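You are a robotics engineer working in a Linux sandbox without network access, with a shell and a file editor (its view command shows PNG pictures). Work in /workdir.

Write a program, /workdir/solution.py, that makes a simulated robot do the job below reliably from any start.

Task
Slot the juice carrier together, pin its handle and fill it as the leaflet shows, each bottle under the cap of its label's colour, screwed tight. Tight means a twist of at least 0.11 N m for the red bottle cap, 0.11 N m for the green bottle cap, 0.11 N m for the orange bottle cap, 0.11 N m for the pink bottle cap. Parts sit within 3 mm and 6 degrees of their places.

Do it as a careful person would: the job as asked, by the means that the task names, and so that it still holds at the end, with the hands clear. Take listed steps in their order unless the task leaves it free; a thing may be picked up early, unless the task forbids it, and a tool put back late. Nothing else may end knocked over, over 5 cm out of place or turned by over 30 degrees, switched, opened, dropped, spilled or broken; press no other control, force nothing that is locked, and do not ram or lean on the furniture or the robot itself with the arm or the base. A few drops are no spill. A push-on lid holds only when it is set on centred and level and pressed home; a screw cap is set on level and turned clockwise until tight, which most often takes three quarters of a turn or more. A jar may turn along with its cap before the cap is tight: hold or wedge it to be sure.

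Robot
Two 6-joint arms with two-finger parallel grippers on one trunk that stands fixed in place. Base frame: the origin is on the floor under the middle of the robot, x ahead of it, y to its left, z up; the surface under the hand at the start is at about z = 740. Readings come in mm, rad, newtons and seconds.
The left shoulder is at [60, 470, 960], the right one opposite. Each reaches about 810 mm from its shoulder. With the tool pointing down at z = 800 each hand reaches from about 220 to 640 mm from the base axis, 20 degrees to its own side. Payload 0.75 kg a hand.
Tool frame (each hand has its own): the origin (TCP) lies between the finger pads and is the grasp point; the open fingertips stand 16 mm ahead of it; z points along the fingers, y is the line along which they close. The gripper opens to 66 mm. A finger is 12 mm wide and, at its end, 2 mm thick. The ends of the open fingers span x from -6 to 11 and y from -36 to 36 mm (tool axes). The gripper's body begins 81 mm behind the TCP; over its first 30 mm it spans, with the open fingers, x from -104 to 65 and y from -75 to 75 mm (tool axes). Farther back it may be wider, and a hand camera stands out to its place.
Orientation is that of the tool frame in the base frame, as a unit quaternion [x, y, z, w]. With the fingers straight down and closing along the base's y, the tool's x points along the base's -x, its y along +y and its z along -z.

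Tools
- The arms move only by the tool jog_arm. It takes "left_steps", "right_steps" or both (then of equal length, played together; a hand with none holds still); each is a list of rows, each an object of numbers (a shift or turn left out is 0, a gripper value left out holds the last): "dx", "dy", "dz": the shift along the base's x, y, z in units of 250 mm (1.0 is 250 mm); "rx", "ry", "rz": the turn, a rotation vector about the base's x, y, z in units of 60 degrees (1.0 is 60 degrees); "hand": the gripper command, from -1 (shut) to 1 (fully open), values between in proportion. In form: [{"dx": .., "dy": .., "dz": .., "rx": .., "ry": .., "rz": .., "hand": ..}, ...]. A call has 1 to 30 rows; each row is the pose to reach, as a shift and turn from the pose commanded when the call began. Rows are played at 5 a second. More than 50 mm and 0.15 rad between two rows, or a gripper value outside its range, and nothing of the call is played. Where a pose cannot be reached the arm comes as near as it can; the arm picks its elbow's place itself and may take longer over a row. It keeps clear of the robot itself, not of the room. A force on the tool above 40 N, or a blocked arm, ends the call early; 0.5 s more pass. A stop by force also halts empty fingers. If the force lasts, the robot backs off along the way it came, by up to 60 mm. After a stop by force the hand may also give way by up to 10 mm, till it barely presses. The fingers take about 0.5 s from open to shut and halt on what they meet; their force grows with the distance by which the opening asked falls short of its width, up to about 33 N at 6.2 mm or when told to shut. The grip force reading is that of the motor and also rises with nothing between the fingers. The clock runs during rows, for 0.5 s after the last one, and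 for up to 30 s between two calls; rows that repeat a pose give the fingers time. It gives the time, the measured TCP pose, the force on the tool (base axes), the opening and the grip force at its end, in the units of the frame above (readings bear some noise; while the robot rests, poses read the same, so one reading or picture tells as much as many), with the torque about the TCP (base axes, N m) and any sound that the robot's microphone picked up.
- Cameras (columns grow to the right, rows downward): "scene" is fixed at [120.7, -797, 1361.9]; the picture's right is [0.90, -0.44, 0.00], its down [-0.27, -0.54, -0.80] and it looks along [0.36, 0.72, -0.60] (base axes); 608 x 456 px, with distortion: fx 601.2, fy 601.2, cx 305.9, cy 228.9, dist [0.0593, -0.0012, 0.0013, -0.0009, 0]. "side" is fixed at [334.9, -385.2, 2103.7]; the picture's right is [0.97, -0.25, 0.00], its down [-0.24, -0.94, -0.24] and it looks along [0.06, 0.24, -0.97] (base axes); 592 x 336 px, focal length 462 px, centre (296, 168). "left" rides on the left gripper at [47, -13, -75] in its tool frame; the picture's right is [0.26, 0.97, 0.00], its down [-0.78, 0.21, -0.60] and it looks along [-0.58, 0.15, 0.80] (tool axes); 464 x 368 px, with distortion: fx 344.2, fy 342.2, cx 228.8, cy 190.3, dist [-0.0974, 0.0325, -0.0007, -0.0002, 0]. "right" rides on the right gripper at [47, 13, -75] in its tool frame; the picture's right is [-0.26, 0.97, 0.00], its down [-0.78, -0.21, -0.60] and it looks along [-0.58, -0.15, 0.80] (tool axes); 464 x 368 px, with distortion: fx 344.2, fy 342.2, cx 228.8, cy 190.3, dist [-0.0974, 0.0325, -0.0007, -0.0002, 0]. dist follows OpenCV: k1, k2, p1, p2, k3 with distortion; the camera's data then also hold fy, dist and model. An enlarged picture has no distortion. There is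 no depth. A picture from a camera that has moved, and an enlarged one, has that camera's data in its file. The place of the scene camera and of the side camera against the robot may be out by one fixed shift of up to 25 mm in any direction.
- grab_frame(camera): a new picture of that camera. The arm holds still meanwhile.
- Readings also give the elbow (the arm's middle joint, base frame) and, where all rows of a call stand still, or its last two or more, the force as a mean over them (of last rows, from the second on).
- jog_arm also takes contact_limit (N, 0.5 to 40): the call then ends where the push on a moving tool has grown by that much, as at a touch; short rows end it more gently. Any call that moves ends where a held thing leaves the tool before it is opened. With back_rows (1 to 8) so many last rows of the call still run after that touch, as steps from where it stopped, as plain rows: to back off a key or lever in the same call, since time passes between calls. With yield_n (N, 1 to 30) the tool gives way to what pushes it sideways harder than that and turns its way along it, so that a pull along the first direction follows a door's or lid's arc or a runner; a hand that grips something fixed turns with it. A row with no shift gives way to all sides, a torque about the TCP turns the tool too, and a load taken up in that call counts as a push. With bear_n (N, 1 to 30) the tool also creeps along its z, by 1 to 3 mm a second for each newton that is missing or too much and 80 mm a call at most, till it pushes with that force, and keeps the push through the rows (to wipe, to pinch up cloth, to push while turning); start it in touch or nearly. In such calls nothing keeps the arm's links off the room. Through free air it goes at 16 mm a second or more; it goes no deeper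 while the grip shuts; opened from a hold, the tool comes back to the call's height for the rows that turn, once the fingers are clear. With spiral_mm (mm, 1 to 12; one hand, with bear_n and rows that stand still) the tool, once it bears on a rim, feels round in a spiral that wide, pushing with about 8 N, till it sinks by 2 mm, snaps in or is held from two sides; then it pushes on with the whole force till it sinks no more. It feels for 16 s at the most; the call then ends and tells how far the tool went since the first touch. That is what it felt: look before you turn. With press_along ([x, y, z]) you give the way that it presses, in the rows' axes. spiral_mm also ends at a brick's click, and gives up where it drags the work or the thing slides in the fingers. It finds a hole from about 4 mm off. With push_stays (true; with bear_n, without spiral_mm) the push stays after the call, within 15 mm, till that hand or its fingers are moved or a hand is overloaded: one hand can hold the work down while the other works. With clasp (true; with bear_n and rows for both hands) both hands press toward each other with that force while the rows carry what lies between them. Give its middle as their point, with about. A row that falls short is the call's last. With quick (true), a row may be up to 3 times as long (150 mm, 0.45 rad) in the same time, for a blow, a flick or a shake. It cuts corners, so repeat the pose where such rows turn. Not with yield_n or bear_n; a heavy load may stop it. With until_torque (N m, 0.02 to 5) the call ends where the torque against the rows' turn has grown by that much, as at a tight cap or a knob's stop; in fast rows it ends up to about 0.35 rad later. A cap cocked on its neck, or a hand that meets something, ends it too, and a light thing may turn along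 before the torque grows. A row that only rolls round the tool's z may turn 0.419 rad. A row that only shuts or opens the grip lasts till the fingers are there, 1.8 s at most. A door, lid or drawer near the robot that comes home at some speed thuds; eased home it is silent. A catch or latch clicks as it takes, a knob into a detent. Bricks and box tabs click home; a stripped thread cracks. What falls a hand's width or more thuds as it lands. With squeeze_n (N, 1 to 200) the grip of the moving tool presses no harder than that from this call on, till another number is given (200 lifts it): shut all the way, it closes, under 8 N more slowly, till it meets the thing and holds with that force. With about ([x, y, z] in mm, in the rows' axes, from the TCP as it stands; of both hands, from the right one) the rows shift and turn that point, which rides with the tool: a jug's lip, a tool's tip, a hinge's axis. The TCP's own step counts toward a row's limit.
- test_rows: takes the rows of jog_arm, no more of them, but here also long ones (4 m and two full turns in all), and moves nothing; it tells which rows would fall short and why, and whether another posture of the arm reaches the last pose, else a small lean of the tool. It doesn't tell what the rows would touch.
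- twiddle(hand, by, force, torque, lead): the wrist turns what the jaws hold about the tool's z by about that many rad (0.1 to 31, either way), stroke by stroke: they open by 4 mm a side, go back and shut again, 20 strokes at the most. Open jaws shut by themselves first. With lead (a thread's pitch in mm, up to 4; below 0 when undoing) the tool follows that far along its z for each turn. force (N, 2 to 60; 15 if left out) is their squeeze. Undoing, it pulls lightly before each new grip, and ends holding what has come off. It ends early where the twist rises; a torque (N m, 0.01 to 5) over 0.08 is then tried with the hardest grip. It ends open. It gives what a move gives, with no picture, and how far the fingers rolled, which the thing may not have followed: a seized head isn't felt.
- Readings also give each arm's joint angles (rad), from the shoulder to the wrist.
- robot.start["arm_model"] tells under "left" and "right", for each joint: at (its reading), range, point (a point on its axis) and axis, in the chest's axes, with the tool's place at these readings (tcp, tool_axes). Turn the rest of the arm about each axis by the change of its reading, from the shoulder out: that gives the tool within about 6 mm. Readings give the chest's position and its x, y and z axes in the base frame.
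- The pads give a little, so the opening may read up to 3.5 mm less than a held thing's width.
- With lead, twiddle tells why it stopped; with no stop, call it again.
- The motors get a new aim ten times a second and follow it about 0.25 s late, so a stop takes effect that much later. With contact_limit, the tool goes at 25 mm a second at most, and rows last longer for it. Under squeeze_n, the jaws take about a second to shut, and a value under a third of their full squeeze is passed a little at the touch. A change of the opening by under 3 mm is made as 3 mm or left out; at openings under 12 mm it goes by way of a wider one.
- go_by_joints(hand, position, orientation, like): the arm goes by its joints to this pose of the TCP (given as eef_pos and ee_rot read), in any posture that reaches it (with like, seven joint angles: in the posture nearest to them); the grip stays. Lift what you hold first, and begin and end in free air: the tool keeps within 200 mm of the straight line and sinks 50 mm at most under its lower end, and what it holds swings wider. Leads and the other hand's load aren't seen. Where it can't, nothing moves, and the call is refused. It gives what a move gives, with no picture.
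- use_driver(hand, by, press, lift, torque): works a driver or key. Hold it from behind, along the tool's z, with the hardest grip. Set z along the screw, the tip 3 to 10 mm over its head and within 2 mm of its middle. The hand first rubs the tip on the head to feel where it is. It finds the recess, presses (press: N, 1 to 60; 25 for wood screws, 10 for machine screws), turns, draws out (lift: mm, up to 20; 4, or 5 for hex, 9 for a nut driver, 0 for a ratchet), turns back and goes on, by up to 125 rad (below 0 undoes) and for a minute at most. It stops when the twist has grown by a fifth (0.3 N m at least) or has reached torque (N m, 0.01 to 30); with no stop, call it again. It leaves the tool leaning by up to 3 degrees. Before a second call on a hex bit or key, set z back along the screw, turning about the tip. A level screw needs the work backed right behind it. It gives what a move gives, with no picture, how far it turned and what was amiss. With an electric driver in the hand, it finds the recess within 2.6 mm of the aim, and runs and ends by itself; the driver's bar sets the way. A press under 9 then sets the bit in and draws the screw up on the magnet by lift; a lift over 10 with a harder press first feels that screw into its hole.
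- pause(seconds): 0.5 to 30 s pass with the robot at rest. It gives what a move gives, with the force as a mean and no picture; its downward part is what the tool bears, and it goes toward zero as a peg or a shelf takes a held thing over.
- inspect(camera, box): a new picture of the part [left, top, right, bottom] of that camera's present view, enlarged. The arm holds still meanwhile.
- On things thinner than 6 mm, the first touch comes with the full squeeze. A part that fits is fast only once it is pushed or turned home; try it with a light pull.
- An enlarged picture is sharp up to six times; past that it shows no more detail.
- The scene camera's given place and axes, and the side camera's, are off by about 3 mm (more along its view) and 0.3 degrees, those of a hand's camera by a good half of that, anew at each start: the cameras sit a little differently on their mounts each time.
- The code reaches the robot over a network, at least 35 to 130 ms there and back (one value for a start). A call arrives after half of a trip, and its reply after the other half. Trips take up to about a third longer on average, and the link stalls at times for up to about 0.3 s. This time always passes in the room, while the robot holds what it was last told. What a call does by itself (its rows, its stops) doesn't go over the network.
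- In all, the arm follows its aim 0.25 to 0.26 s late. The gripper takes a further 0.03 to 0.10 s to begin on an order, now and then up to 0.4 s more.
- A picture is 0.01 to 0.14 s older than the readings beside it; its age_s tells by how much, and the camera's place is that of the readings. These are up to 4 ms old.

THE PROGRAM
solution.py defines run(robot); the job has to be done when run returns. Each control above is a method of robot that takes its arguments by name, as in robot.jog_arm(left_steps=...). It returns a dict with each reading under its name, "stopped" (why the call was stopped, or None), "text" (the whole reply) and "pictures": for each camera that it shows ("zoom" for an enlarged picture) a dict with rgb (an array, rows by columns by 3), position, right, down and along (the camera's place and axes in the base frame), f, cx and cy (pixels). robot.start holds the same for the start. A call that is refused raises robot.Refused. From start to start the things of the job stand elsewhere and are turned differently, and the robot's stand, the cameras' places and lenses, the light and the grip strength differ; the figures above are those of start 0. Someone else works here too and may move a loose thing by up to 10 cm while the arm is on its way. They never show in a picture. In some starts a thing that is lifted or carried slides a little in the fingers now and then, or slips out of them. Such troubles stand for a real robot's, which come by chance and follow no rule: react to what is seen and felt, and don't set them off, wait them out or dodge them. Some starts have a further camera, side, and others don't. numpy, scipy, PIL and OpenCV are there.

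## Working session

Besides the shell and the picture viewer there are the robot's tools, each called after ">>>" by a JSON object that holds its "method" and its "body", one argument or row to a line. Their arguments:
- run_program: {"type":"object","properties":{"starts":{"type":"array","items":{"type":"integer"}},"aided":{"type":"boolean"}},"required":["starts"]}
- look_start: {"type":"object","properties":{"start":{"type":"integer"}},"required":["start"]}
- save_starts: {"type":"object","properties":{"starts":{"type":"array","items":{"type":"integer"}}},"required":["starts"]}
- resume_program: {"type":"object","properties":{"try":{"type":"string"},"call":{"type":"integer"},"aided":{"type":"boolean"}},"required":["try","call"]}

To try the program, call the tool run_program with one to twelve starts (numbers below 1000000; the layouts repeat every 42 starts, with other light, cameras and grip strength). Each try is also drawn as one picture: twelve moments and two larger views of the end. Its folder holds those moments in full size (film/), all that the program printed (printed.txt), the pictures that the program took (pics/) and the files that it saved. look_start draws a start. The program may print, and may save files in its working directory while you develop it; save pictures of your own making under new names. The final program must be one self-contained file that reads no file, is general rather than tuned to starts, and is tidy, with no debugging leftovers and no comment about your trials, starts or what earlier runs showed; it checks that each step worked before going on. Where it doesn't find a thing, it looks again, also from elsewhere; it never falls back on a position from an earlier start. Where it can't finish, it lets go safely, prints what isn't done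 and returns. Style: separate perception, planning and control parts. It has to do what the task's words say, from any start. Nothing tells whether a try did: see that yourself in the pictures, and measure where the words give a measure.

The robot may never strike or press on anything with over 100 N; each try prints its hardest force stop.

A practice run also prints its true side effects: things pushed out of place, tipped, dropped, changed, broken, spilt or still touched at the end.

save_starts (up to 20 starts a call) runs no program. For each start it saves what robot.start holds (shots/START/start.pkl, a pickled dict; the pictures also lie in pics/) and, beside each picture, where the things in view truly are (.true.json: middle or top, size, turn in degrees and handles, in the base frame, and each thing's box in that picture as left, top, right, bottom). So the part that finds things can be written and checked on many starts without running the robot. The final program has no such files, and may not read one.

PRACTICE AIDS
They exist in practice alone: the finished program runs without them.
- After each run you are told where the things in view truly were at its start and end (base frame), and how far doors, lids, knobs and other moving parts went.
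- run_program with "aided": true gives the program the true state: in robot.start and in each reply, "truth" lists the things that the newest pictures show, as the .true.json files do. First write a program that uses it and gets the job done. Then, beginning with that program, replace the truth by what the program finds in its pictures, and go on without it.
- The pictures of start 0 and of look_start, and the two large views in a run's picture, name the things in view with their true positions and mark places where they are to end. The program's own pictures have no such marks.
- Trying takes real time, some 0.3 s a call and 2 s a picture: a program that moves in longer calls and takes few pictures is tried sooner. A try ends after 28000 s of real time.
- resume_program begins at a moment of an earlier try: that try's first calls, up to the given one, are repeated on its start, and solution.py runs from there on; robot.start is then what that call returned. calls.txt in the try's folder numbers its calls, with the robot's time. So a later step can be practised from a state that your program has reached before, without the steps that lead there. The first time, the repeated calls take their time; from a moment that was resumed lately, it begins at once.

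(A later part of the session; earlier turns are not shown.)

```bash
cd /workdir && cat src/b_models.py
```

```text
from a_geometry import *
# ======================================================================== models


class Hull:
    """A convex solid: its corners, its planes and points along its edges."""

    def __init__(self, corners, planes, points, growth=0.0):
        self.corners, self.planes, self.points, self.growth = corners, planes, points, growth
        self.centre = (corners.min(0) + corners.max(0)) / 2
        self.radius = np.linalg.norm(corners - self.centre, axis=1).max() + 2 * growth

    @staticmethod
    def round(corners, step=3.5):
        corners = np.array(corners, float)
        hull = ConvexHull(corners)
        planes = np.unique(hull.equations.round(5), axis=0)
        points = [corners[hull.vertices]]
        for i, (face, beside) in enumerate(zip(hull.simplices, hull.neighbors)):
            for k, j in enumerate(beside):
                if j > i and hull.equations[i, :3] @ hull.equations[j, :3] < .99:
                    a, b = corners[np.delete(face, k)]
                    points.append(np.linspace(a, b, int(np.linalg.norm(b - a) / step) + 2)[1:-1])
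        return Hull(corners[hull.vertices], planes, np.vstack(points))

    def moved(self, T):
        normals = self.planes[:, :3] @ T[:3, :3].T
        planes = np.c_[normals, self.planes[:, 3] - normals @ T[:3, 3]]
        return Hull(apply(T, self.corners), planes, apply(T, self.points), self.growth)

    def grown(self, by):
        return Hull(self.corners, self.planes - [0, 0, 0, by], self.points, self.growth + by)

    def distance(self, points):
        """Lower bound of the distance of points from the solid, negative inside."""
        return (points @ self.planes[:, :3].T + self.planes[:, 3]).max(-1)


def block(xs, ys, zs, step=3.5):
    return Hull.round(list(itertools.product(xs, ys, zs)), step)


def ring(radius, z, count=12):
    angle = np.arange(count) * 2 * np.pi / count
    return np.c_[radius * np.cos(angle), radius * np.sin(angle), np.full(count, z)]


def turned(profile, step=3.5):
    return Hull.round(np.vstack([ring(r, z) for r, z in profile]), step)


def rod(a, b, radius):
    along = unit(b - a)
    side = unit(np.cross(along, X if abs(along[0]) < .9 else Y))
    T = pose(np.c_[side, np.cross(along, side), along], a)
    ends = np.vstack([ring(radius, z, 6) for z in (0, np.linalg.norm(b - a))])
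    return Hull.round(apply(T, ends), 20)


def edge(a, b, face, other=None, weight=1.0, step=3.0):
    """Marks along an edge: point, direction, normals of the two faces, weight."""
    a, b = np.array(a, float), np.array(b, float)
    length = np.linalg.norm(b - a)
    margin = min(1.0, length / 3)
    count = max(1, round((length - 2 * margin) / step))
    along = (np.arange(count) + .5) / count * (length - 2 * margin) + margin
    rest = np.r_[unit(b - a), face, face if other is None else other, weight]
    return np.c_[a + along[:, None] * unit(b - a), np.tile(rest, (count, 1))]


def box_edges(xs, ys, zs, step=3.0, weight=1.0):
    spans, marks = (xs, ys, zs), []
    for axis, i, j in itertools.product(range(3), (0, 1), (0, 1)):
        u, v = (axis + 1) % 3, (axis + 2) % 3
        ends = np.zeros((2, 3))
        ends[:, axis], ends[:, u], ends[:, v] = spans[axis], spans[u][i], spans[v][j]
        marks.append(edge(*ends, np.eye(3)[u] * (2 * i - 1), np.eye(3)[v] * (2 * j - 1), weight, step))
    return marks


def moved_marks(marks, T):
    turned_vectors = (marks[:, 3:12].reshape(-1, 3) @ T[:3, :3].T).reshape(-1, 9)
    return np.c_[apply(T, marks[:, :3]), turned_vectors, marks[:, 12]]


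class Shape:
    """What a thing looks like (marks on its edges) and what room it takes (hulls).

    The outline of a round part depends on where it is seen from, so such parts
    are kept as lathes: a pose and a profile of (radius, height) about its z.
    """

    def __init__(self, marks, hulls, lathes=()):
        self.fixed = np.vstack([np.zeros((0, 13))] + list(marks))
        self.hulls, self.lathes = list(hulls), list(lathes)
        self.corners = np.vstack([h.corners for h in self.hulls])

    def plus(self, other, T, weight=1.0):
        return Shape([self.fixed, moved_marks(other.fixed, T) * np.r_[np.ones(12), weight]],
                     self.hulls + [h.moved(T) for h in other.hulls],
                     self.lathes + [(T @ L, profile) for L, profile in other.lathes])

    def marks(self, eye):
        marks = [self.fixed]
        for T, profile in self.lathes:
            e = apply(inv(T), eye)
            for (r0, z0), (r1, z1) in zip(profile, profile[1:]):
                out, up = unit(np.array([z1 - z0, r0 - r1], float))
                cosine = (out * r0 - up * (e[2] - z0)) / (out * np.hypot(e[0], e[1]) + 1e-9)
                if abs(cosine) < 1 and z1 - z0 > 3:
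                    for angle in np.arctan2(e[1], e[0]) + np.array([-1, 1]) * np.arccos(cosine):
                        radial = np.array([np.cos(angle), np.sin(angle), 0])
                        a, b = radial * r0 + Z * z0, radial * r1 + Z * z1
                        marks.append(moved_marks(edge(a, b, unit(e - a), step=2), T))
        return np.vstack(marks)


def rim(radius, z, below, above, weight=1.0):
    """Marks round a circle; its two faces are given as (outward, upward) normals."""
    radial = ring(1, 0, int(radius * 2.5))
    return np.c_[radial * radius + Z * z, np.cross(Z, radial), radial * below[0] + Z * below[1],
                 radial * above[0] + Z * above[1], np.full(len(radial), weight)]


DECK = 16.0             # top of the carrier's floor
PITCH = 52.0            # between slots, and between notches
WALL = 50.0             # height of the cross and side boards
HANDLE_TOP = 138.0
FORK_X, FORK_Y, FORK_TOP = 84.0, 11.4, 44.0
PIN_Z, PIN_HEAD, PIN_SHAFT = 30.2, 20.0, 27.0
BOTTLE_TOP = 95.5
CAP_TOP = 15.0
RACK_TOP = 13.5
BOARDS, ROUND, LOOSE = ('cross', 'side', 'handle'), ('bottle', 'cap'), ('bottle', 'cap', 'pin')


def floor_shape():
    marks, hulls = [], [block((-102, 102), (-68, 68), (0, DECK))]
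    for s in (-1, 1):
        marks += [edge([-94, s * 68, DECK], [94, s * 68, DECK], Z, s * Y),
                  edge([s * 102, -60, DECK], [s * 102, 60, DECK], Z, s * X)]
        for x in (-PITCH, 0, PITCH):
            marks += [edge([x + s * 3.2, -33, DECK - 1], [x + s * 3.2, 33, DECK - 1], unit(Z - s * X)),
                      edge([x - 2.5, s * 35.25, DECK - 1], [x + 2.5, s * 35.25, DECK - 1], unit(Z - s * Y),
                           step=1.5)]
        for t in (-1, 1):
            xs, ys = sorted([s * 73, s * 95]), sorted([t * 3.35, t * FORK_Y])
            hulls.append(block(xs, ys, (DECK, FORK_TOP)))
            for (x, i), (y, j) in itertools.product(zip(xs, (-1, 1)), zip(ys, (-1, 1))):
                marks.append(edge([x, y, DECK], [x, y, FORK_TOP - 2], i * X, j * Y))
            x, y = s * FORK_X, t * FORK_Y
            marks += [edge([x - 9, y, FORK_TOP], [x + 9, y, FORK_TOP], Z, t * Y),
                      edge([x - 9, y, DECK], [x + 9, y, DECK], t * Y)]
            for k in (-3.25, 3.25):
                marks += [edge([x - 3, y, PIN_Z + k], [x + 3, y, PIN_Z + k], t * Y, step=1),
                          edge([x + k, y, PIN_Z - 3], [x + k, y, PIN_Z + 3], t * Y, step=1)]
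    hulls[0] = block((-102, 102), (-68, 68), (0, DECK - 1))
    return Shape(marks, hulls)


def board_shape(outlines, solids):
    """A 6 mm board in its x-z plane; outlines run with the wood on their left."""
    marks = []
    for outline in outlines:
        corners = [np.array([x, 0.0, z]) for x, z in outline]
        normals = [np.cross(Y, unit(b - a)) for a, b in zip(corners, corners[1:] + corners[:1])]
        for k, (a, b) in enumerate(zip(corners, corners[1:] + corners[:1])):
            marks += [edge(a + 3 * s * Y, b + 3 * s * Y, s * Y, normals[k]) for s in (-1, 1)]
            if normals[k] @ normals[k - 1] < .7:
                marks.append(edge(a - 3 * Y, a + 3 * Y, normals[k - 1], normals[k], step=1.5))
    return Shape(marks, [Hull.round([(x, y, z) for x, z in solid for y in (-3, 3)]) for solid in solids])


def notches(z, way):
    """Outline of the three notches in the edge at height z, cut upward (1) or downward (-1)."""
    cut = [(-5.25, 0), (-3.25, 4), (-3.25, 25), (3.25, 25), (3.25, 4), (5.25, 0)]
    return [(way * (centre + x), z + way * depth) for centre in (-PITCH, 0, PITCH) for x, depth in cut]


def rectangle(half, low, high):
    return [(-half, low), (half, low), (half, high), (-half, high)]


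def cross_shape():
    outline = [(-63, 0), (-35, 0), (-35, -8), (35, -8), (35, 0), (63, 0), (63, WALL - 4), (61, WALL)]
    outline += notches(WALL, -1) + [(-61, WALL), (-63, WALL - 4)]
    return board_shape([outline], [rectangle(63, 0, WALL), rectangle(35, -8, 0)])


def side_shape():
    return board_shape([[(-63, 0)] + notches(0, 1) + [(63, 0), (63, WALL), (-63, WALL)]],
                       [rectangle(63, 0, WALL)])


def handle_shape():
    top = [(96, 0), (96, WALL), (38, HANDLE_TOP), (-38, HANDLE_TOP), (-96, WALL), (-96, 0)]
    window = rectangle(40, HANDLE_TOP - 38, HANDLE_TOP - 16)[::-1]
    return board_shape([notches(0, 1) + top, window], [top])


def pin_shape():
    """Origin in the middle of the head, shaft along x."""
    T = spin(Y * np.pi / 2)
    half, tip = np.array([PIN_HEAD / 2, 8, 8]), PIN_HEAD / 2 + PIN_SHAFT
    profile = [(3, PIN_HEAD / 2), (3, tip - 1.5)]
    marks = box_edges(*[(-h, h) for h in half - .4], 2) + [moved_marks(rim(2.6, tip - .5, (1, 0), (0, 1)), T)]
    return Shape(marks, [block(*[(-h, h) for h in half - .4]), turned(profile + [(2, tip)]).moved(T)], [(T, profile)])


def bottle_shape():
    body, neck = [(19, 0), (19, 66), (13, 80)], [(13, 80), (13, BOTTLE_TOP - 2)]
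    marks = [rim(19, 1, (1, 0), (1, 0), .5), rim(13, 80, (1, 0), (1, 0)),
             rim(11.5, BOTTLE_TOP, (.7, .7), (0, 1), .5)]
    return Shape(marks, [turned(body), turned(neck + [(11.5, BOTTLE_TOP)])],
                 [(np.eye(4), body), (np.eye(4), neck)])


def cap_shape():
    profile = [(15, 0), (15, CAP_TOP - 1)]
    return Shape([rim(15, 0, (1, 0), (1, 0)), rim(14.5, CAP_TOP - .5, (1, 0), (0, 1))],
                 [turned(profile + [(14, CAP_TOP)])], [(np.eye(4), profile)])


def rack_shape():
    return Shape(box_edges((-102.5, 102.5), (-101.5, 101.5), (0, RACK_TOP), 6, .3),
                 [block((-103, 103), (-102, 102), (0, RACK_TOP), 8)])


def leaflet_shape():
    """A sheet that leans back on its stand; origin under the middle of its lower edge."""
    corners = apply(spin(Y * 30 * DEG), [[0, -210, 0], [0, 210, 0], [0, 210, 297], [0, -210, 297]]) + 2 * Z
    face = rot(Y * 30 * DEG) @ -X
    marks = [edge(a, b, face, -face, step=8) for a, b in zip(corners, np.roll(corners, 1, 0))]
    return Shape(marks, [Hull.round(np.vstack([corners, corners[2:] * [1, 1, 0]]), 20)])


def stand_shape():
    """The room round its own plate and the feet of its arms that the robot keeps its hands out of."""
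    feet = [turned([(110, 0), (110, 200)], 25).moved(shift(60, y, 0)) for y in (-470, 470)]
    return Shape([], [block((-100, 184), (-600, 600), (-50, 102), 25)] + feet)


SHAPES = {'floor': floor_shape(), 'cross': cross_shape(), 'side': side_shape(), 'handle': handle_shape(),
          'pin': pin_shape(), 'bottle': bottle_shape(), 'cap': cap_shape(), 'rack': rack_shape(),
          'leaflet': leaflet_shape(), 'stranger': Shape([], [turned([(25, 0), (25, 90)], 8)]),
          'stand': stand_shape()}

# Where the boards stand in the rack.
RACK_PLACES = [(kind, shift(0, 34 * k - 85, RACK_TOP if kind == 'cross' else 4.7))
               for k, kind in enumerate(['cross'] * 3 + ['side'] * 2 + ['handle'])]

# Where the parts belong, in the frame of the floor, whose label is on its -y face.
CROSS_PLACES = [flat(x, 0, np.pi / 2, DECK) for x in (-PITCH, 0, PITCH)]
SIDE_PLACES = [flat(0, y, 0, DECK) for y in (-PITCH, PITCH)]
HANDLE_PLACE = flat(0, 0, 0, DECK)
BOARD_PLACES = list(zip((kind for kind, _ in RACK_PLACES), CROSS_PLACES + SIDE_PLACES + [HANDLE_PLACE]))
PIN_PLACES = [flat(x, -FORK_Y - PIN_HEAD / 2, np.pi / 2, PIN_Z) for x in (-FORK_X, FORK_X)]
CELLS = {colour: flat(x * PITCH / 2, y * PITCH / 2, -y * np.pi / 2, DECK)
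         for colour, x, y in (('orange', -1, 1), ('pink', 1, 1), ('red', -1, -1), ('green', 1, -1))}

# The finished carrier, empty and full.  Its boards have some play, so they tell little of where its floor is.
SHAPES['empty'] = SHAPES['floor']
for _kind, _place in BOARD_PLACES + [('pin', T) for T in PIN_PLACES]:
    SHAPES['empty'] = SHAPES['empty'].plus(SHAPES[_kind], _place, .04)
SHAPES['carrier'] = SHAPES['empty']
for _place in CELLS.values():
    SHAPES['carrier'] = SHAPES['carrier'].plus(SHAPES['bottle'], _place)

# Sections of a finger in the tool's frame: z, least and greatest x, inner and outer face.
FINGER_SECTIONS = [(16, -4, 8, 0, 2), (0, -9, 13, 0, 9.5), (-30, -19.5, 23, 4, 23), (-48, -27, 30, 6.5, 27.5),
                   (-74, -27, 30, 7.5, 27.5)]
FINGERS = [Hull.round([(x, s * y, z) for z, *rest in FINGER_SECTIONS for x in rest[:2] for y in rest[2:]])
           for s in (-1, 1)]
PALM = [Hull.round([*itertools.product((-17, 23), (-76, 76), (-99, -74)), *itertools.product([-36], (-22, 22), (-99, -86))], 5),
        block((-115, -58), (-26, 26), (-137, -96), 6),
        block((-58, 24), (-28, 28), (-230, -99), 10), block((24, 66), (-36, 36), (-95, -68), 6)]


def fingers(width):
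    return [finger.moved(shift(0, s * width / 2, 0)) for s, finger in zip((-1, 1), FINGERS)]


def gripper(width):
    return fingers(width) + [hull.grown(2) for hull in PALM]


def arm_solids(chain, q, width):
    (shoulder, _, elbow, wrist, *_), _, T = chain.links(q)
    links = [rod(shoulder - 130 * Z, shoulder + 30 * Z, 85), rod(shoulder, elbow, 55), rod(elbow, wrist, 42)]
    return links + [hull.moved(T) for hull in fingers(width) + PALM]


class Thing:
    """A thing of the job, or an obstacle, with its pose as last seen."""

    def __init__(self, kind, T, colour=None, shape=None):
        self.kind, self.T, self.colour = kind, T, colour
        self.shape = shape or SHAPES[kind]
        self.loose = kind in LOOSE
        self.home = T               # where it was last taken from
        self.bound_for = None       # its pose against the carrier, once it is on its way there

    def __repr__(self):
        return f'{self.colour} {self.kind}' if self.colour else self.kind

    def hulls(self, T=None):
        """Its solids, where it is or at another pose."""
        return [h.moved(self.T if T is None else T) for h in self.shape.hulls]

    def points(self, T=None):
        """Points along its edges, where it is or at another pose."""
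        return apply(self.T if T is None else T, np.vstack([h.points for h in self.shape.hulls])[::5])
```

```bash
cd /workdir && cat src/z_dev.py; sed -n '/^== step 9 /,/^== step 10 /p' runs/031_start28/log.txt | cut -c1-260 | head -90
```

```text
from h_job import *
import pickle,sys,types,time,io,base64,zlib,traceback
np.set_printoptions(precision=1,suppress=True,linewidth=250)
DEV={'n':0,'k':0,'t':0,'truth':{}}
def fmt(a):
    if isinstance(a,np.ndarray) and a.shape==(6,): return '[%.1f %.1f %.1f | %.1f %.1f %.1f]'%(*a[:3],*(a[3:]/DEG))
    if isinstance(a,(float,np.floating)): return '%.2f'%a
    if isinstance(a,tuple): return '('+' '.join(map(fmt,a))+')'
    return str(a)
def note(*a): log(*map(fmt,a))
def log(*a,**k):
    with open('log.txt','a') as f: print(*a,file=f)
def dump(job,tag,views,fits,before,**kw):
    DEV['k']+=1;ims=[]
    note('#%d c%d'%(DEV['k'],DEV['n']),tag,'+'.join(v.camera for v in views),*[x for f,b in zip(fits,before) for x in ('m%.2f/%d'%(f.match,f.count),untwist(inv(b)@f.T),'sd',np.sqrt(np.diag(f.covariance))[:3])],*[x for k,v in kw.items() for x in (k,v)])
    for v in views:
        im=np.ascontiguousarray(v.rgb[:,:,::-1]);im=cv2.resize(im,None,fx=640/im.shape[1],fy=640/im.shape[1],interpolation=cv2.INTER_CUBIC);k=640/v.rgb.shape[1];im=(255*(im/255)**.75).astype(np.uint8)
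        for i,f in enumerate(fits):
            m=v.marks(f.shape,f.T,[h.moved(g.T) for g in fits if g is not f for h in g.shape.hulls])
            for u in v.pixels(apply(f.T,m[:,:3])): cv2.circle(im,tuple(np.round((u+.5)*k-.5).astype(int).tolist()),1,[(0,255,0),(255,255,0),(255,0,255)][i%3],-1)
        ims.append(np.pad(im,((0,max(0,510-len(im))),(0,0),(0,0)))[:510])
    cv2.imwrite('d%03d.jpg'%DEV['k'],np.hstack(ims),[1,88])
FRUIT={'red':'pomegranate','green':'apple','orange':'orange juice','pink':'raspberry'}
def spy_cap(job,arm,tag):
    if not DEV['truth']: return
    if 'rim' in tag or 'nudged' in tag: return
    if 'view' not in tag: job.link.picture('scene')
    tr=lambda name: ([v for k,v in DEV['truth'].items() if name in k]+[None])[0]
    c,b,f=tr(DEV['colour']+' bottle cap'),tr(FRUIT[DEV['colour']]),tr('floor');C=flat(*f['centre'][:2],f['yaw']*DEG)
    o=apply(inv(C),b['centre'])[:2];o=np.abs(o)-26
    note('  TRUE',tag,'| off',o,'byaw',b['yaw'],b['tilt'],*(('cap z',c['centre'][2],c['tilt'],'yaw',c['yaw'],'rel',wrap(c['yaw']-b['yaw'],360)) if c else ()))
def audit(job):
    if not DEV['truth']: return
    job.link.picture('side' if 'side' in job.eyes.wide else 'scene');L=DEV['last'];f=DEV['truth']['carrier floor']
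    F=flat(*f['centre'][:2],f['yaw']*DEG)
    if job.scene and abs(yaw_of(inv(F)@job.scene.carrier.T))>2: F=F@spin(Z*np.pi)
    P={'cross board':[(T,21) for T in CROSS_PLACES],'side board':[(T,25) for T in SIDE_PLACES],'handle board':[(HANDLE_PLACE,69)],'locking pin':[(T@shift(13.5,0,0),0) for T in PIN_PLACES]}
    out=[]
    for t in L:
        ps=P.get(t['name']) or [(CELLS[c],47.75) for c in CELLS if FRUIT[c] in t['name']] or [(CELLS[c],CAP_DOWN+7.5) for c in CELLS if t['name']==c+' bottle cap']
        if not ps: continue
        o=min((apply(inv(F),t['centre'])-T[:3,3]-Z*z for T,z in ps),key=np.linalg.norm)
        if np.linalg.norm(o)<25: out.append('%s%s %s y%d t%s'%('!!'*int(np.linalg.norm(o)>3),t['name'][:9],o,0 if 'bottle' in t['name'] else wrap(t['yaw']-f['yaw'],90),t['tilt']))
    log('AUDIT',' | '.join(out))
class Spy:
    def __init__(s,r): s.r=r;s.start=r.start;s.Refused=r.Refused
    def __getattr__(s,name):
        def call(**kw):
            DEV['n']+=1;r=getattr(s.r,name)(**kw);DEV['t']=r.get('time_s',DEV['t'])
            if name not in('grab_frame','inspect'):
                extra=[l for l in r['text'].split('\n') if l and not l.startswith(('left_','right_','chest','time_s','left joints','right joints','stops so'))]
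                if extra or r['stopped']: log('   !c%d'%DEV['n'],name,r['stopped'],extra)
            for t in r.get('truth') or []: DEV['truth'][t['name']]=t
            if r.get('truth'): DEV['last']=r['truth']
            return r
        return call
class Pk(pickle.Pickler):
    def persistent_id(s,o):
        if isinstance(o,type) and globals().get(o.__name__) is o: return ('g',o.__name__)
        if isinstance(o,Spy): return ('r',)
        for k,v in SHAPES.items():
            if o is v: return ('s',k)
    def reducer_override(s,o):
        if type(o).__name__ in('View',):
            d=dict(o.__dict__,_directions=None,_hsv=None,_colours={},image=None,blockers=[]);return object.__new__,(type(o),),d
        return NotImplemented
class Un(pickle.Unpickler):
    def persistent_load(s,p): return globals()[p[1]] if p[0]=='g' else SHAPES[p[1]] if p[0]=='s' else DEV['spy']
def save(job,k):
    r=job.link.readings;job.link.readings={a:b for a,b in r.items() if a not in('pictures','arm_model')}
    f=io.BytesIO();Pk(f).dump((job,k,DEV['n'],DEV['k']));open('ck%02d.bin'%k,'wb').write(zlib.compress(f.getvalue()));job.link.readings=r
def restore(b,spy=None):
    DEV['spy']=spy;r=Un(io.BytesIO(zlib.decompress(b))).load();job=r[0];job.__dict__.setdefault('tours',2)
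    for a in job.arms.values(): a.__dict__.setdefault('opening',a.width)
    for t in job.scene.things if job.scene else []: t.__dict__.setdefault('home',t.T);t.__dict__.setdefault('bound_for',None)
    return r
def run(robot):
    spy=Spy(robot);first=0
    if CHECKPOINT: job,first,DEV['n'],DEV['k']=restore(base64.b64decode(CHECKPOINT),spy);job.scene.__dict__.setdefault('right',-420)
    else: job=Job(spy)
    t0=time.time()
    if 'experiment' in globals(): return experiment(job)
    for k,(description,step,*arguments) in enumerate(job.steps()):
        if k<first: continue
        if k>=LAST: break
        if k>first: save(job,k)
        log('== step',k,description,'call',DEV['n'],'t',DEV['t'],'real %.0f'%(time.time()-t0),flush=True)
        try: job.carry_out(step,*arguments)
        except Exception as e:
            log(traceback.format_exc());print('FAILED',description,traceback.format_exc().split('\n')[-2]);save(job,99)
            if not isinstance(e,Trouble) or step not in(job.tighten_cap,job.centre_bottle): break
        if k in(7,11,16,24,28):
            try: audit(job)
            except Exception: log(traceback.format_exc())
    else: k+=1
    save(job,k if k==LAST or k==len(job.steps()) else 98);print('== end call',DEV['n'],'t',DEV['t'],'real %.0f'%(time.time()-t0))
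== step 9 pushing pin 1 home call 343 t 459.9 real 499
plan pin (right 3.61 10.00 28 0 [])
#29 c351 sight pin right+side m0.98/183 [-0.3 0.4 -0.5 | -0.1 0.0 -0.0] sd [0.4 0.4 0.7] colour 1.00
close_in miss [-0.5 -0.3  0.2]
width 15.00
#30 c361 load pin right m0.92/52 [0.5 -0.2 2.6 | -0.1 0.5 -0.1] sd [0.5 0.2 0.7] m0.99/175 [-1.0 -0.1 1.1 | -0.0 -0.1 0.3] sd [0.2 0.2 0.2]
#31 c363 load pin right m0.94/52 [-0.7 0.1 1.0 | -0.1 0.2 -0.0] sd [0.5 0.2 0.7] m0.96/178 [0.0 -0.1 0.9 | -0.1 -0.2 -0.1] sd [0.2 0.2 0.3]
   adv 9.00 11.68 [ 2.   0.3 -0.4]
   adv 6.00 9.14 [ 1.4  0.2 -1.7]
   adv 1.00 3.62 [ 0.9  0.1 -1.9]
   adv 0 2.25 [ 0.8  0.1 -1.8]
#32 c371 load pin right m0.98/42 [-0.3 0.2 0.4 | -0.1 0.2 -0.0] sd [0.5 0.2 0.7] m0.94/191 [-0.3 1.0 0.6 | -0.3 -0.0 -0.5] sd [0.2 0.2 0.3]
pin off [-4.5 -0.5 -1.8]
#33 c376 seat pin right+scene m0.78/171 [-7.4 -0.4 0.4 | 10.9 -0.2 -0.5] sd [0.2 0.1 0.2] m0.95/951 [0.5 -0.0 1.3 | 0.1 -0.2 -0.3] sd [0.1 0.1 0.1]
MISFIT pin [-20.7 -0.0 0.4 | -7.9 0.1 -0.1]
reach (0.97 left 0)
#34 c381 seat pin left+scene m0.68/151 [3.5 -0.1 0.2 | -8.4 -0.2 0.7] sd [0.1 0.1 0.2] m0.96/1311 [0.0 0.2 0.6 | 0.1 -0.1 0.0] sd [0.1 0.1 0.1]
span 59.97
close_in miss [0.6 0.9 2.5]
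squeezed 46.20
squeezed 42.30 3.70 [-1.3  1.3 -1.3]
#35 c400 seat pin left+scene m0.88/121 [-0.6 -0.1 0.3 | -22.2 -0.1 -0.2] sd [0.2 0.1 0.2] m0.95/1238 [0.3 0.5 0.5 | 0.1 -0.1 -0.2] sd [0.1 0.1 0.1]
MISFIT pin [-1.3 0.2 -0.1 | -41.1 -0.1 0.0]
reach (2.22 right 0)
#36 c405 seat pin right+scene m0.92/135 [0.2 0.1 1.1 | -3.8 0.0 -0.1] sd [0.2 0.1 0.2] m0.93/916 [-0.4 -0.2 1.3 | 0.1 -0.1 -0.2] sd [0.1 0.1 0.1]
roll 44.82
close_in miss [0.8 0.1 0.2]
width 15.00
#37 c419 seat pin right+scene+side m0.93/148 [-1.2 0.2 0.5 | -4.7 -0.7 -0.5] sd [0.1 0.1 0.2] m0.98/1015 [0.1 0.7 0.8 | 0.2 0.1 0.0] sd [0.1 0.1 0.2]
MISFIT pin [-1.8 0.4 -0.4 | -4.9 -0.5 -0.5]
reach (0.96 left 0)
#38 c424 seat pin left+scene m0.84/120 [-0.2 0.2 0.3 | -0.8 -0.5 0.0] sd [0.1 0.1 0.2] m0.95/1312 [-0.0 -0.4 0.8 | 0.1 -0.1 0.1] sd [0.1 0.1 0.1]
span 44.20
close_in miss [ 0.1 -0.4  0.3]
squeezed 42.30 3.70 [ 0.5 -0.5  0.1]
#39 c439 seat pin left+scene m0.92/121 [-2.2 -0.4 0.7 | 12.0 -0.2 0.1] sd [0.1 0.1 0.2] m0.95/1217 [0.1 -0.8 0.8 | 0.1 -0.1 0.3] sd [0.1 0.1 0.1]
MISFIT pin [-0.9 0.0 0.2 | -6.9 -0.1 -0.2]
reach (2.21 right 0)
#40 c444 seat pin right+scene m0.93/135 [0.1 1.0 0.7 | 3.0 0.5 -0.2] sd [0.2 0.1 0.2] m0.94/888 [-0.6 -0.6 1.3 | 0.0 -0.1 -0.1] sd [0.1 0.1 0.1]
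roll 3.83
close_in miss [0.3 0.1 0.7]
width 15.00
#41 c458 seat pin right+scene+side m0.95/164 [-0.9 0.0 0.8 | -0.6 0.2 -0.5] sd [0.1 0.1 0.2] m0.96/979 [0.3 0.7 1.1 | 0.1 0.0 0.0] sd [0.1 0.1 0.2]
MISFIT pin [-1.5 0.3 -0.3 | -0.6 0.3 -0.5]
== step 10 bringing the hole for pin 2 within reach call 458 t 651.2 real 648
```

```bash
cd /workdir && sed -n 1,345p src/e_plan.py
```

```text
from d_find import *
# ======================================================================== planning

PAD = 2.0               # tool x of the middle of the finger pads
TIP = 16.0              # tool z of the fingertips
APPROACH = 45.0         # length of the last straight stretch to a grasp
ROOM = 5.0              # what the hand keeps between itself and loose things
BLOCKED = 4.0           # cost of having to move a loose thing out of the way
THICKNESS = {'cross': 6, 'side': 6, 'handle': 6, 'pin': 16, 'bottle': 26, 'cap': 30, 'floor': 2 * FORK_Y}


class Scene:
    """What stands on the table, as last seen."""

    def __init__(self, things, front, left):
        self.things, self.front, self.left = things, front, left
        # Only as far as the things of the job stand is the table known to be bare.
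        self.right = min(thing.T[1, 3] for thing in things if thing.kind not in ('stranger', 'leaflet')) - 20
        self.carrier = things[0]
        self.cargo = []

    def only(self, things):
        """The same table with other things on it."""
        scene = copy.copy(self)
        scene.things = things
        return scene

    def all(self, *kinds):
        return [thing for thing in self.things if thing.kind in kinds]

    def fixed(self, but=()):
        return solids([thing for thing in self.things if not thing.loose], but)

    def loose(self, but=()):
        return [thing for thing in self.things if thing.loose and thing not in but]

    def solids(self, but=()):
        return solids(self.things, but)

    def move_carrier(self, T):
        for thing in self.cargo:
            thing.T = T @ inv(self.carrier.T) @ thing.T
        self.carrier.T = T

    def move(self, thing, T):
        if thing is self.carrier:
            self.move_carrier(T)
        thing.T = T

    def load(self, thing):
        """Notes that a thing is now in the carrier and goes where that goes."""
        thing.loose = False
        self.cargo.append(thing)

    def unload(self, thing):
        thing.loose = thing.kind in LOOSE
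        self.cargo = [other for other in self.cargo if other is not thing]

    def build_in(self, thing, place):
        """Makes a thing that is home a part of the carrier."""
        self.things.remove(thing)
        self.cargo.remove(thing)
        self.carrier.shape = self.carrier.shape.plus(thing.shape, place)

    def first(self, kind, colour=None):
        return next(thing for thing in self.things if (thing.kind, thing.colour) == (kind, colour))


def clearance(parts, poses, obstacles, enough=20.0):
    """Least distance from obstacles of solids that ride at each of the poses, up to enough."""
    shape, poses = poses.shape[:-2], poses.reshape(-1, 4, 4)
    R, p = poses[:, :3, :3], poses[:, :3, 3]
    least = np.full(len(poses), float(enough))
    for part in parts:
        centres = R @ part.centre + p
        for obstacle in obstacles:
            near = np.flatnonzero((obstacle.distance(centres) < part.radius + enough) & (least > -3))
            if not len(near):
                continue
            normals = obstacle.planes[:, :3] @ R[near]
            offsets = (p[near] @ obstacle.planes[:, :3].T + obstacle.planes[:, 3])[..., None]
            close = (normals @ part.corners.T + offsets).min(2).max(1) < least[near]
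            near, normals, offsets = near[close], normals[close], offsets[close]
            edges = (normals @ part.points.T + offsets).max(1).min(1) - part.growth
            corners = part.distance((obstacle.corners - p[near, None]) @ R[near]).min(1) - obstacle.growth
            least[near] = np.minimum(least[near], np.minimum(edges, corners))
    return least.reshape(shape)


def height_of(parts, poses):
    """How far the lowest corner of the solids is above the table."""
    return np.min([(poses[..., 2, :3] @ part.corners.T).min(-1) - part.growth for part in parts], 0) \
        + poses[..., 2, 3] - TABLE


def risk(chain, poses, width, fixed, loose):
    """Cost of having the gripper at each pose: strain, narrow gaps, and loose things in the way."""
    parts = gripper(width)
    cost = np.where(height_of(parts, poses) > 1, chain.strain(poses), np.inf)
    ok = np.isfinite(cost)
    room, elbow_room = clearance(parts, poses[ok], fixed, 12), clearance(parts, poses[ok], loose, 15)
    cost[ok] += np.where(room > -1, 2 * np.exp(-room / 2.5), np.inf) + BLOCKED * np.exp((ROOM - elbow_room).clip(None, 0) / 2.5)
    return cost


def in_the_way(sweeps, things):
    """The things that the hand comes too near to; a sweep is an opening of the fingers and a row of tool poses."""
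    return [thing for thing in things
            if any(clearance(gripper(width), poses, thing.hulls(), ROOM).min() < ROOM for width, poses in sweeps)]


def swept_by(sweeps):
    return [hull.moved(T) for width, poses in sweeps for hull in gripper(width) for T in poses[::max(2, len(poses) // 4)]]


def grip_at(point, tilt, flip, beyond, azimuth=0.0):
    """Tool pose, in a thing's frame, with the pads on a point and the fingertips somewhat beyond it."""
    return shift(point) @ pointing(azimuth, tilt * DEG, flip * np.pi) @ shift(-PAD, 0, beyond - TIP)


def grips(kind):
    """The ways to hold a kind of thing, and their costs.  The fingers close along the thing's y."""
    points, tilts, beyond = {
        'cross': ([(s, 0, WALL - 9) for s in (-26, 26)], (0, 10, 20, 30, 40), 9),
        'side': ([(s, 0, WALL - 7) for s in (-32, -25, -18)], (0, 15, 25, 30, 35, 40), 7),
        'handle': ([(s, 0, HANDLE_TOP - 9) for s in (-22, 0)], (0, 15, 30, 45), 12),
        'pin': ([(0, 0, 2)], (-30, -15, 0, 15, 30, 45), 5),
        'bottle': ([(0, 0, BOTTLE_TOP - 7)], (0, 12, 20, 28, 36, 45), 6),
        'cap': ([(0, 0, 10)], (0, 12, 20, 28, 36, 45), 5)}[kind]
    options = list(itertools.product(points, tilts, (0, 1)))
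    return (np.array([grip_at(point, tilt, flip, beyond) for point, tilt, flip in options]),
            np.array([(tilt / 42) ** 2 + (point[0] / 70) ** 2 + .15 * flip for point, tilt, flip in options]))


def likenesses(kind):
    """The turns about its upright axis that leave a thing the same."""
    count = 16 if kind in ROUND else 1 if kind == 'pin' else 2
    return np.array([spin(Z * 2 * np.pi * k / count) for k in range(count)])


class Berth:
    """Where a thing is to go and the way there.

    Stations are (distance, pose of the thing against its goal), from the goal outward.
    The thing may be let go at the first few of them.  Nearer than the mouth, it may touch.
    """

    def __init__(self, goals, stations, stops=1, mouth=0.0, costs=0.0):
        self.goals, self.costs = np.reshape(goals, (-1, 4, 4)), np.ravel(costs)
        self.distances, self.offsets = np.array([d for d, _ in stations]), np.array([T for _, T in stations])
        self.stops, self.mouth = stops, mouth
        self.grips = None           # the only grips that will do, where it matters

    @staticmethod
    def from_above(goals, heights, **options):
        return Berth(goals, [(height, shift(0, 0, height)) for height in heights], **options)

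    def offset(self, distance):
        k = np.clip(np.searchsorted(self.distances, distance) - 1, 0, len(self.distances) - 2)
        near, far = self.distances[k:k + 2]
        return between(self.offsets[k], self.offsets[k + 1], (distance - near) / (far - near))


def berth_for(kind, host, place):
    """The berth of a part at its place in the carrier, or of a cap on its bottle; these keep off the handle."""
    goal = host @ place
    if kind == 'pin':
        goal = goal @ shift(-PIN_SHORT, 0, 0) @ rolled(place, PIN_ROLL)
        berth = Berth(goal, [(d, shift(-d, 0, 0)) for d in (0, 7, 14, 23)], mouth=PIN_SHAFT - PIN_SHORT)
        berth.grips = PIN_GRIP[None], np.zeros(1)
        return berth
    mouth = 8 if kind in ('cross', 'cap') else WALL
    if kind in ROUND:
        stations = [(height, shift(0, 0, height)) for height in (0, mouth / 2, mouth, mouth + 8)]
        return Berth(goal, stations + [(mouth + 20, shift(-12, 0, mouth + 20))], mouth=mouth)
    heights = {'side': (0, 6, 12, 17, 30, 45)}.get(kind, (0, mouth / 2, mouth)) + (mouth + 13,)
    return Berth.from_above(goal, heights, stops=4 if kind == 'side' else 1, mouth=mouth)


Transfer = collections.namedtuple('Transfer', 'cost side grip likeness opening lean goal turn short sweeps')


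def approaches(kind):
    """Openings of the fingers round a thing, sideways leans that keep them off its neighbours, and their costs."""
    plain = [(THICKNESS[kind] + play, 0.0, cost) for play, cost in ((16, 0), (10, .15), (6, .4))]
    leans = {'side': [(12, 6, .7)], 'pin': [(28, 12, .8), (28, 24, 1.4)]}.get(kind, [])
    return plain + [(width, way * lean * DEG, cost) for width, lean, cost in leans for way in (-1, 1)]


def leaning(kind, angle):
    """A lean of the hand about the upper edge of a side board, or about a pin."""
    if kind == 'pin':
        return shift(0, 0, 7 * abs(angle)) @ spin(X * angle)
    return shift(0, 0, WALL - 10) @ spin(X * angle) @ shift(0, 0, 10 - WALL)


def pick_path(tools):
    return np.array([tools @ shift(0, 0, -back) for back in (0, 15, 30, APPROACH)] + [shift(0, 0, 25) @ tools])


def pick_costs(scene, chain, thing, holds):
    """For each likeness of a thing and each grip: the cost of taking it, and the approach for that."""
    frames = (thing.T @ likenesses(thing.kind))[:, None]
    fixed, loose = scene.fixed([thing]), solids(scene.loose([thing]))
    costs = np.array([risk(chain, pick_path(frames @ leaning(thing.kind, lean) @ holds), width, fixed, loose).max(0)
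                      + extra for width, lean, extra in approaches(thing.kind)])
    return costs.min(0), costs.argmin(0)


def ease(scene, chains, thing):
    """The least cost of taking a thing."""
    holds, costs = grips(thing.kind)
    return min((pick_costs(scene, chain, thing, holds)[0] + costs).min() for chain in chains.values())


def plan_transfer(scene, chains, thing, berth, held=None):
    """The best way to take a thing to a berth in one grip, which may be one that holds it already; or None."""
    holds, hold_costs = berth.grips or grips(thing.kind) if held is None else (held[None], np.zeros(1))
    turns = likenesses(thing.kind)
    stations = (berth.goals[:, None] @ berth.offsets[:, None, None] @ turns).reshape(len(berth.offsets), -1, 4, 4)
    goal_costs = np.repeat(berth.costs + np.zeros(len(berth.goals)), len(turns))
    release = THICKNESS[thing.kind] + 6
    fixed, loose = scene.fixed([thing]), scene.loose([thing])
    best = None
    for side, chain in chains.items():
        picks, ways = pick_costs(scene, chain, thing, holds) if held is None else np.zeros((2, 1, 1), int)
        for g in np.argsort(picks.min(0) + hold_costs):
            k = picks[:, g].argmin()
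            if not picks[k, g] + hold_costs[g] < (best.cost if best else np.inf):
                break
            path = stations @ holds[g]
            carrying = risk(chain, path, THICKNESS[thing.kind], fixed, solids(loose))
            costs = np.maximum(np.maximum.accumulate(carrying[::-1])[::-1][:berth.stops],
                               risk(chain, pick_path(path[:berth.stops])[:3], release, fixed, solids(loose)).max(0))
            costs = costs + .05 * berth.distances[:berth.stops, None] + goal_costs
            stop, j = np.unravel_index(costs.argmin(), costs.shape)
            cost = picks[k, g] + hold_costs[g] + costs[stop, j]
            if cost < (best.cost if best else np.inf):
                opening, lean, _ = approaches(thing.kind)[ways[k, g]]
                tool = thing.T @ turns[k] @ leaning(thing.kind, lean) @ holds[g]
                sweeps = [(opening, pick_path(tool)), (release, path[stop:, j]), (release, pick_path(path[stop, j]))]
                best = Transfer(cost, side, holds[g], turns[k], opening, lean, berth.goals[j // len(turns)],
                                turns[j % len(turns)], berth.distances[stop], sweeps)
    return best


def plan_parking(scene, chains, thing, takers, keep_out=(), sweeps=(), grip=None, count=10):
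    """A berth on free parts of the table from where one of the takers can fetch a thing with ease."""
    is_pin = thing.kind == 'pin'
    places = grid((scene.front + 40, 700), (scene.right, scene.left - 45), 14, np.arange(12 if is_pin else 1) * np.pi / 6)
    poses = np.array([flat(*place, TABLE + 8 * is_pin) for place in places])
    middles = (poses @ [12 * is_pin, 0, 0, 1])[:, :3]
    room = np.full(len(places), np.inf)
    for hulls, spare in [(keep_out, 10)] + [(other.hulls(), 18) for other in scene.things if other is not thing]:
        for hull in hulls:
            tall = 18 * (hull.corners[:, 2].max() > TABLE + 45) + 10 * (thing.kind == 'bottle')
            for z in (10, 45):
                room = np.minimum(room, hull.distance(middles * [1, 1, 0] + (TABLE + z) * Z) - 20 - spare - tall)
    for hull in swept_by(sweeps):
        for z in np.arange(10, thing.shape.corners[:, 2].max() + 15, 20):
            room = np.minimum(room, hull.distance(middles * [1, 1, 0] + (TABLE + z) * Z) - 38)
    places, poses, middles, room = (values[room > 0] for values in (places, poses, middles, room))
    holds, turns = grips(thing.kind)[0], likenesses(thing.kind)[::2]
    fixed, loose = scene.fixed([thing]) + list(keep_out), solids(scene.loose([thing]))
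    givers = [(chain, holds[np.isfinite(pick_costs(scene, chain, thing, holds)[0]).any(0)]) for chain in chains.values()]
    giving = np.min([chain.strain(poses[:, None, None] @ turns[::2, None] @ usable[::3]).min((1, 2), initial=np.inf)
                     for chain, usable in givers], 0)
    tools = poses[:, None] @ turns @ (holds[4] if grip is None else grip)
    taking = np.min([chains[side].strain(tools).min(1) for side in takers], 0)
    costs = giving + taking + np.exp(-room / 20) + np.linalg.norm(middles - thing.T[:3, 3], axis=1) / 600
    rows = np.argsort(costs)[:min(400, np.isfinite(costs).sum())]
    costs[rows] += np.min([risk(chains[side], tools[rows], THICKNESS[thing.kind] + 10, fixed, loose).min(1)
                           for side in takers], 0) - taking[rows]
    found = peaks(places[rows], 1 / costs[rows], 0, 20, count)
    goals = [flat(*place, TABLE + 8 * is_pin) for place, _ in found]
    return goals and Berth.from_above(goals, (0, 15, 35), costs=[1 / score for _, score in found])


Reach = collections.namedtuple('Reach', 'cost side choice sweeps')


def plan_reach(scene, chains, paths, widths, costs, but=()):
    """The best of several ways, each a row of tool poses with the fingers that wide, and its arm; or None."""
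    fixed, loose, best = scene.fixed(but), scene.loose(but), None
    for side, chain in chains.items():
        totals = costs + np.max([risk(chain, paths[:, k], width, fixed, solids(loose))
                                 for k, width in enumerate(widths)], 0)
        if totals.min() < (best.cost if best else np.inf):
            best = Reach(totals.min(), side, totals.argmin(), [(max(widths), paths[totals.argmin()])])
    return best


def tap_paths(board):
    """Ways to bring the shut fingertips down on the higher end of a board."""
    x = 26 * np.sign(board.T[2, 0] + 1e-9) * (board.kind == 'cross' or abs(board.T[2, 0]) > DEG)
    top = apply(board.T, [x, 0, HANDLE_TOP if board.kind == 'handle' else WALL])
    options = list(itertools.product((-1, 1), (0, 15, 30), (0, 1)))
    tools = np.array([grip_at(top, tilt, flip, 0, yaw_of(board.T) + way * np.pi / 2) for way, tilt, flip in options])
    return (np.array([[shift(0, 0, height) @ tool for height in (40, 15, 0)] for tool in tools]),
            np.array([(tilt / 25) ** 2 for _, tilt, _ in options]))


# ------------------------------------------------------------------------ pins

PIN_SHORT = 13.0        # how far a pin still sticks out when the hand lets it go
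PIN_ROLL = 19 * DEG     # the roll that keeps the fingers clear of the boards meanwhile
PIN_GRIP = grip_at((-2, 0, 3), 10, 0, 5)
PIN_SPAN = 2 * FORK_Y + PIN_HEAD        # over the fork and the head of a pin that is home
SQUEEZES = [(20, 0), (30, 0), (42, 0), (30, 1), (42, 1)]       # tilt and flip of the tool


def rolled(place, angle):
    """A roll of a pin that leans the hand on it away from the middle of the carrier."""
    return spin(X * np.sign(place[0, 3]) * angle)


def squeezing(place, choice, middle, above):
    """Tool pose against the carrier with the fingers astride fork and pin, their tips above its axis."""
    tilt, flip = SQUEEZES[choice]
    return grip_at((place[0, 3], middle, PIN_Z), tilt, flip, -above, np.pi * (place[0, 3] > 0))


def squeeze_paths(place):
    """Ways to squeeze a pin home, against the carrier: paths, widths and costs."""
    paths = [[squeezing(place, choice, middle, above) for middle, above in ((-18, APPROACH), (-18, 20), (-18, 0), (-10, 4))]
             for choice in range(len(SQUEEZES))]
    return np.array(paths), (66, 66, 66, 52), np.array([(tilt / 45) ** 2 + .15 * flip for tilt, flip in SQUEEZES])


def square_paths(place):
    """The way to roll a pin that is home by its head, against the carrier: paths, widths and costs."""
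    path = [place @ rolled(place, roll) @ grip_at((-2, 0, 3), 10, 0, 3) @ shift(0, 0, -back)
            for roll, back in ((PIN_ROLL, APPROACH), (PIN_ROLL, 15), (PIN_ROLL, 0), (2 * DEG, 0), (2 * DEG, 20))]
    return np.array([path]), (24, 24, 24, 17, 17), np.zeros(1)


# ------------------------------------------------------------------------ caps

Stroke = collections.namedtuple('Stroke', 'cost side rim top start sweep')
CAP_SET = BOTTLE_TOP - 8        # height of a cap's rim above its bottle's foot when it is set on
CAP_DOWN = BOTTLE_TOP - 10.5    # and when it is screwed down
THREAD = 2.75 / (2 * np.pi)     # mm that it sinks per rad
RIM_OPENING, TOP_OPENING = 37.0, 22.0
```

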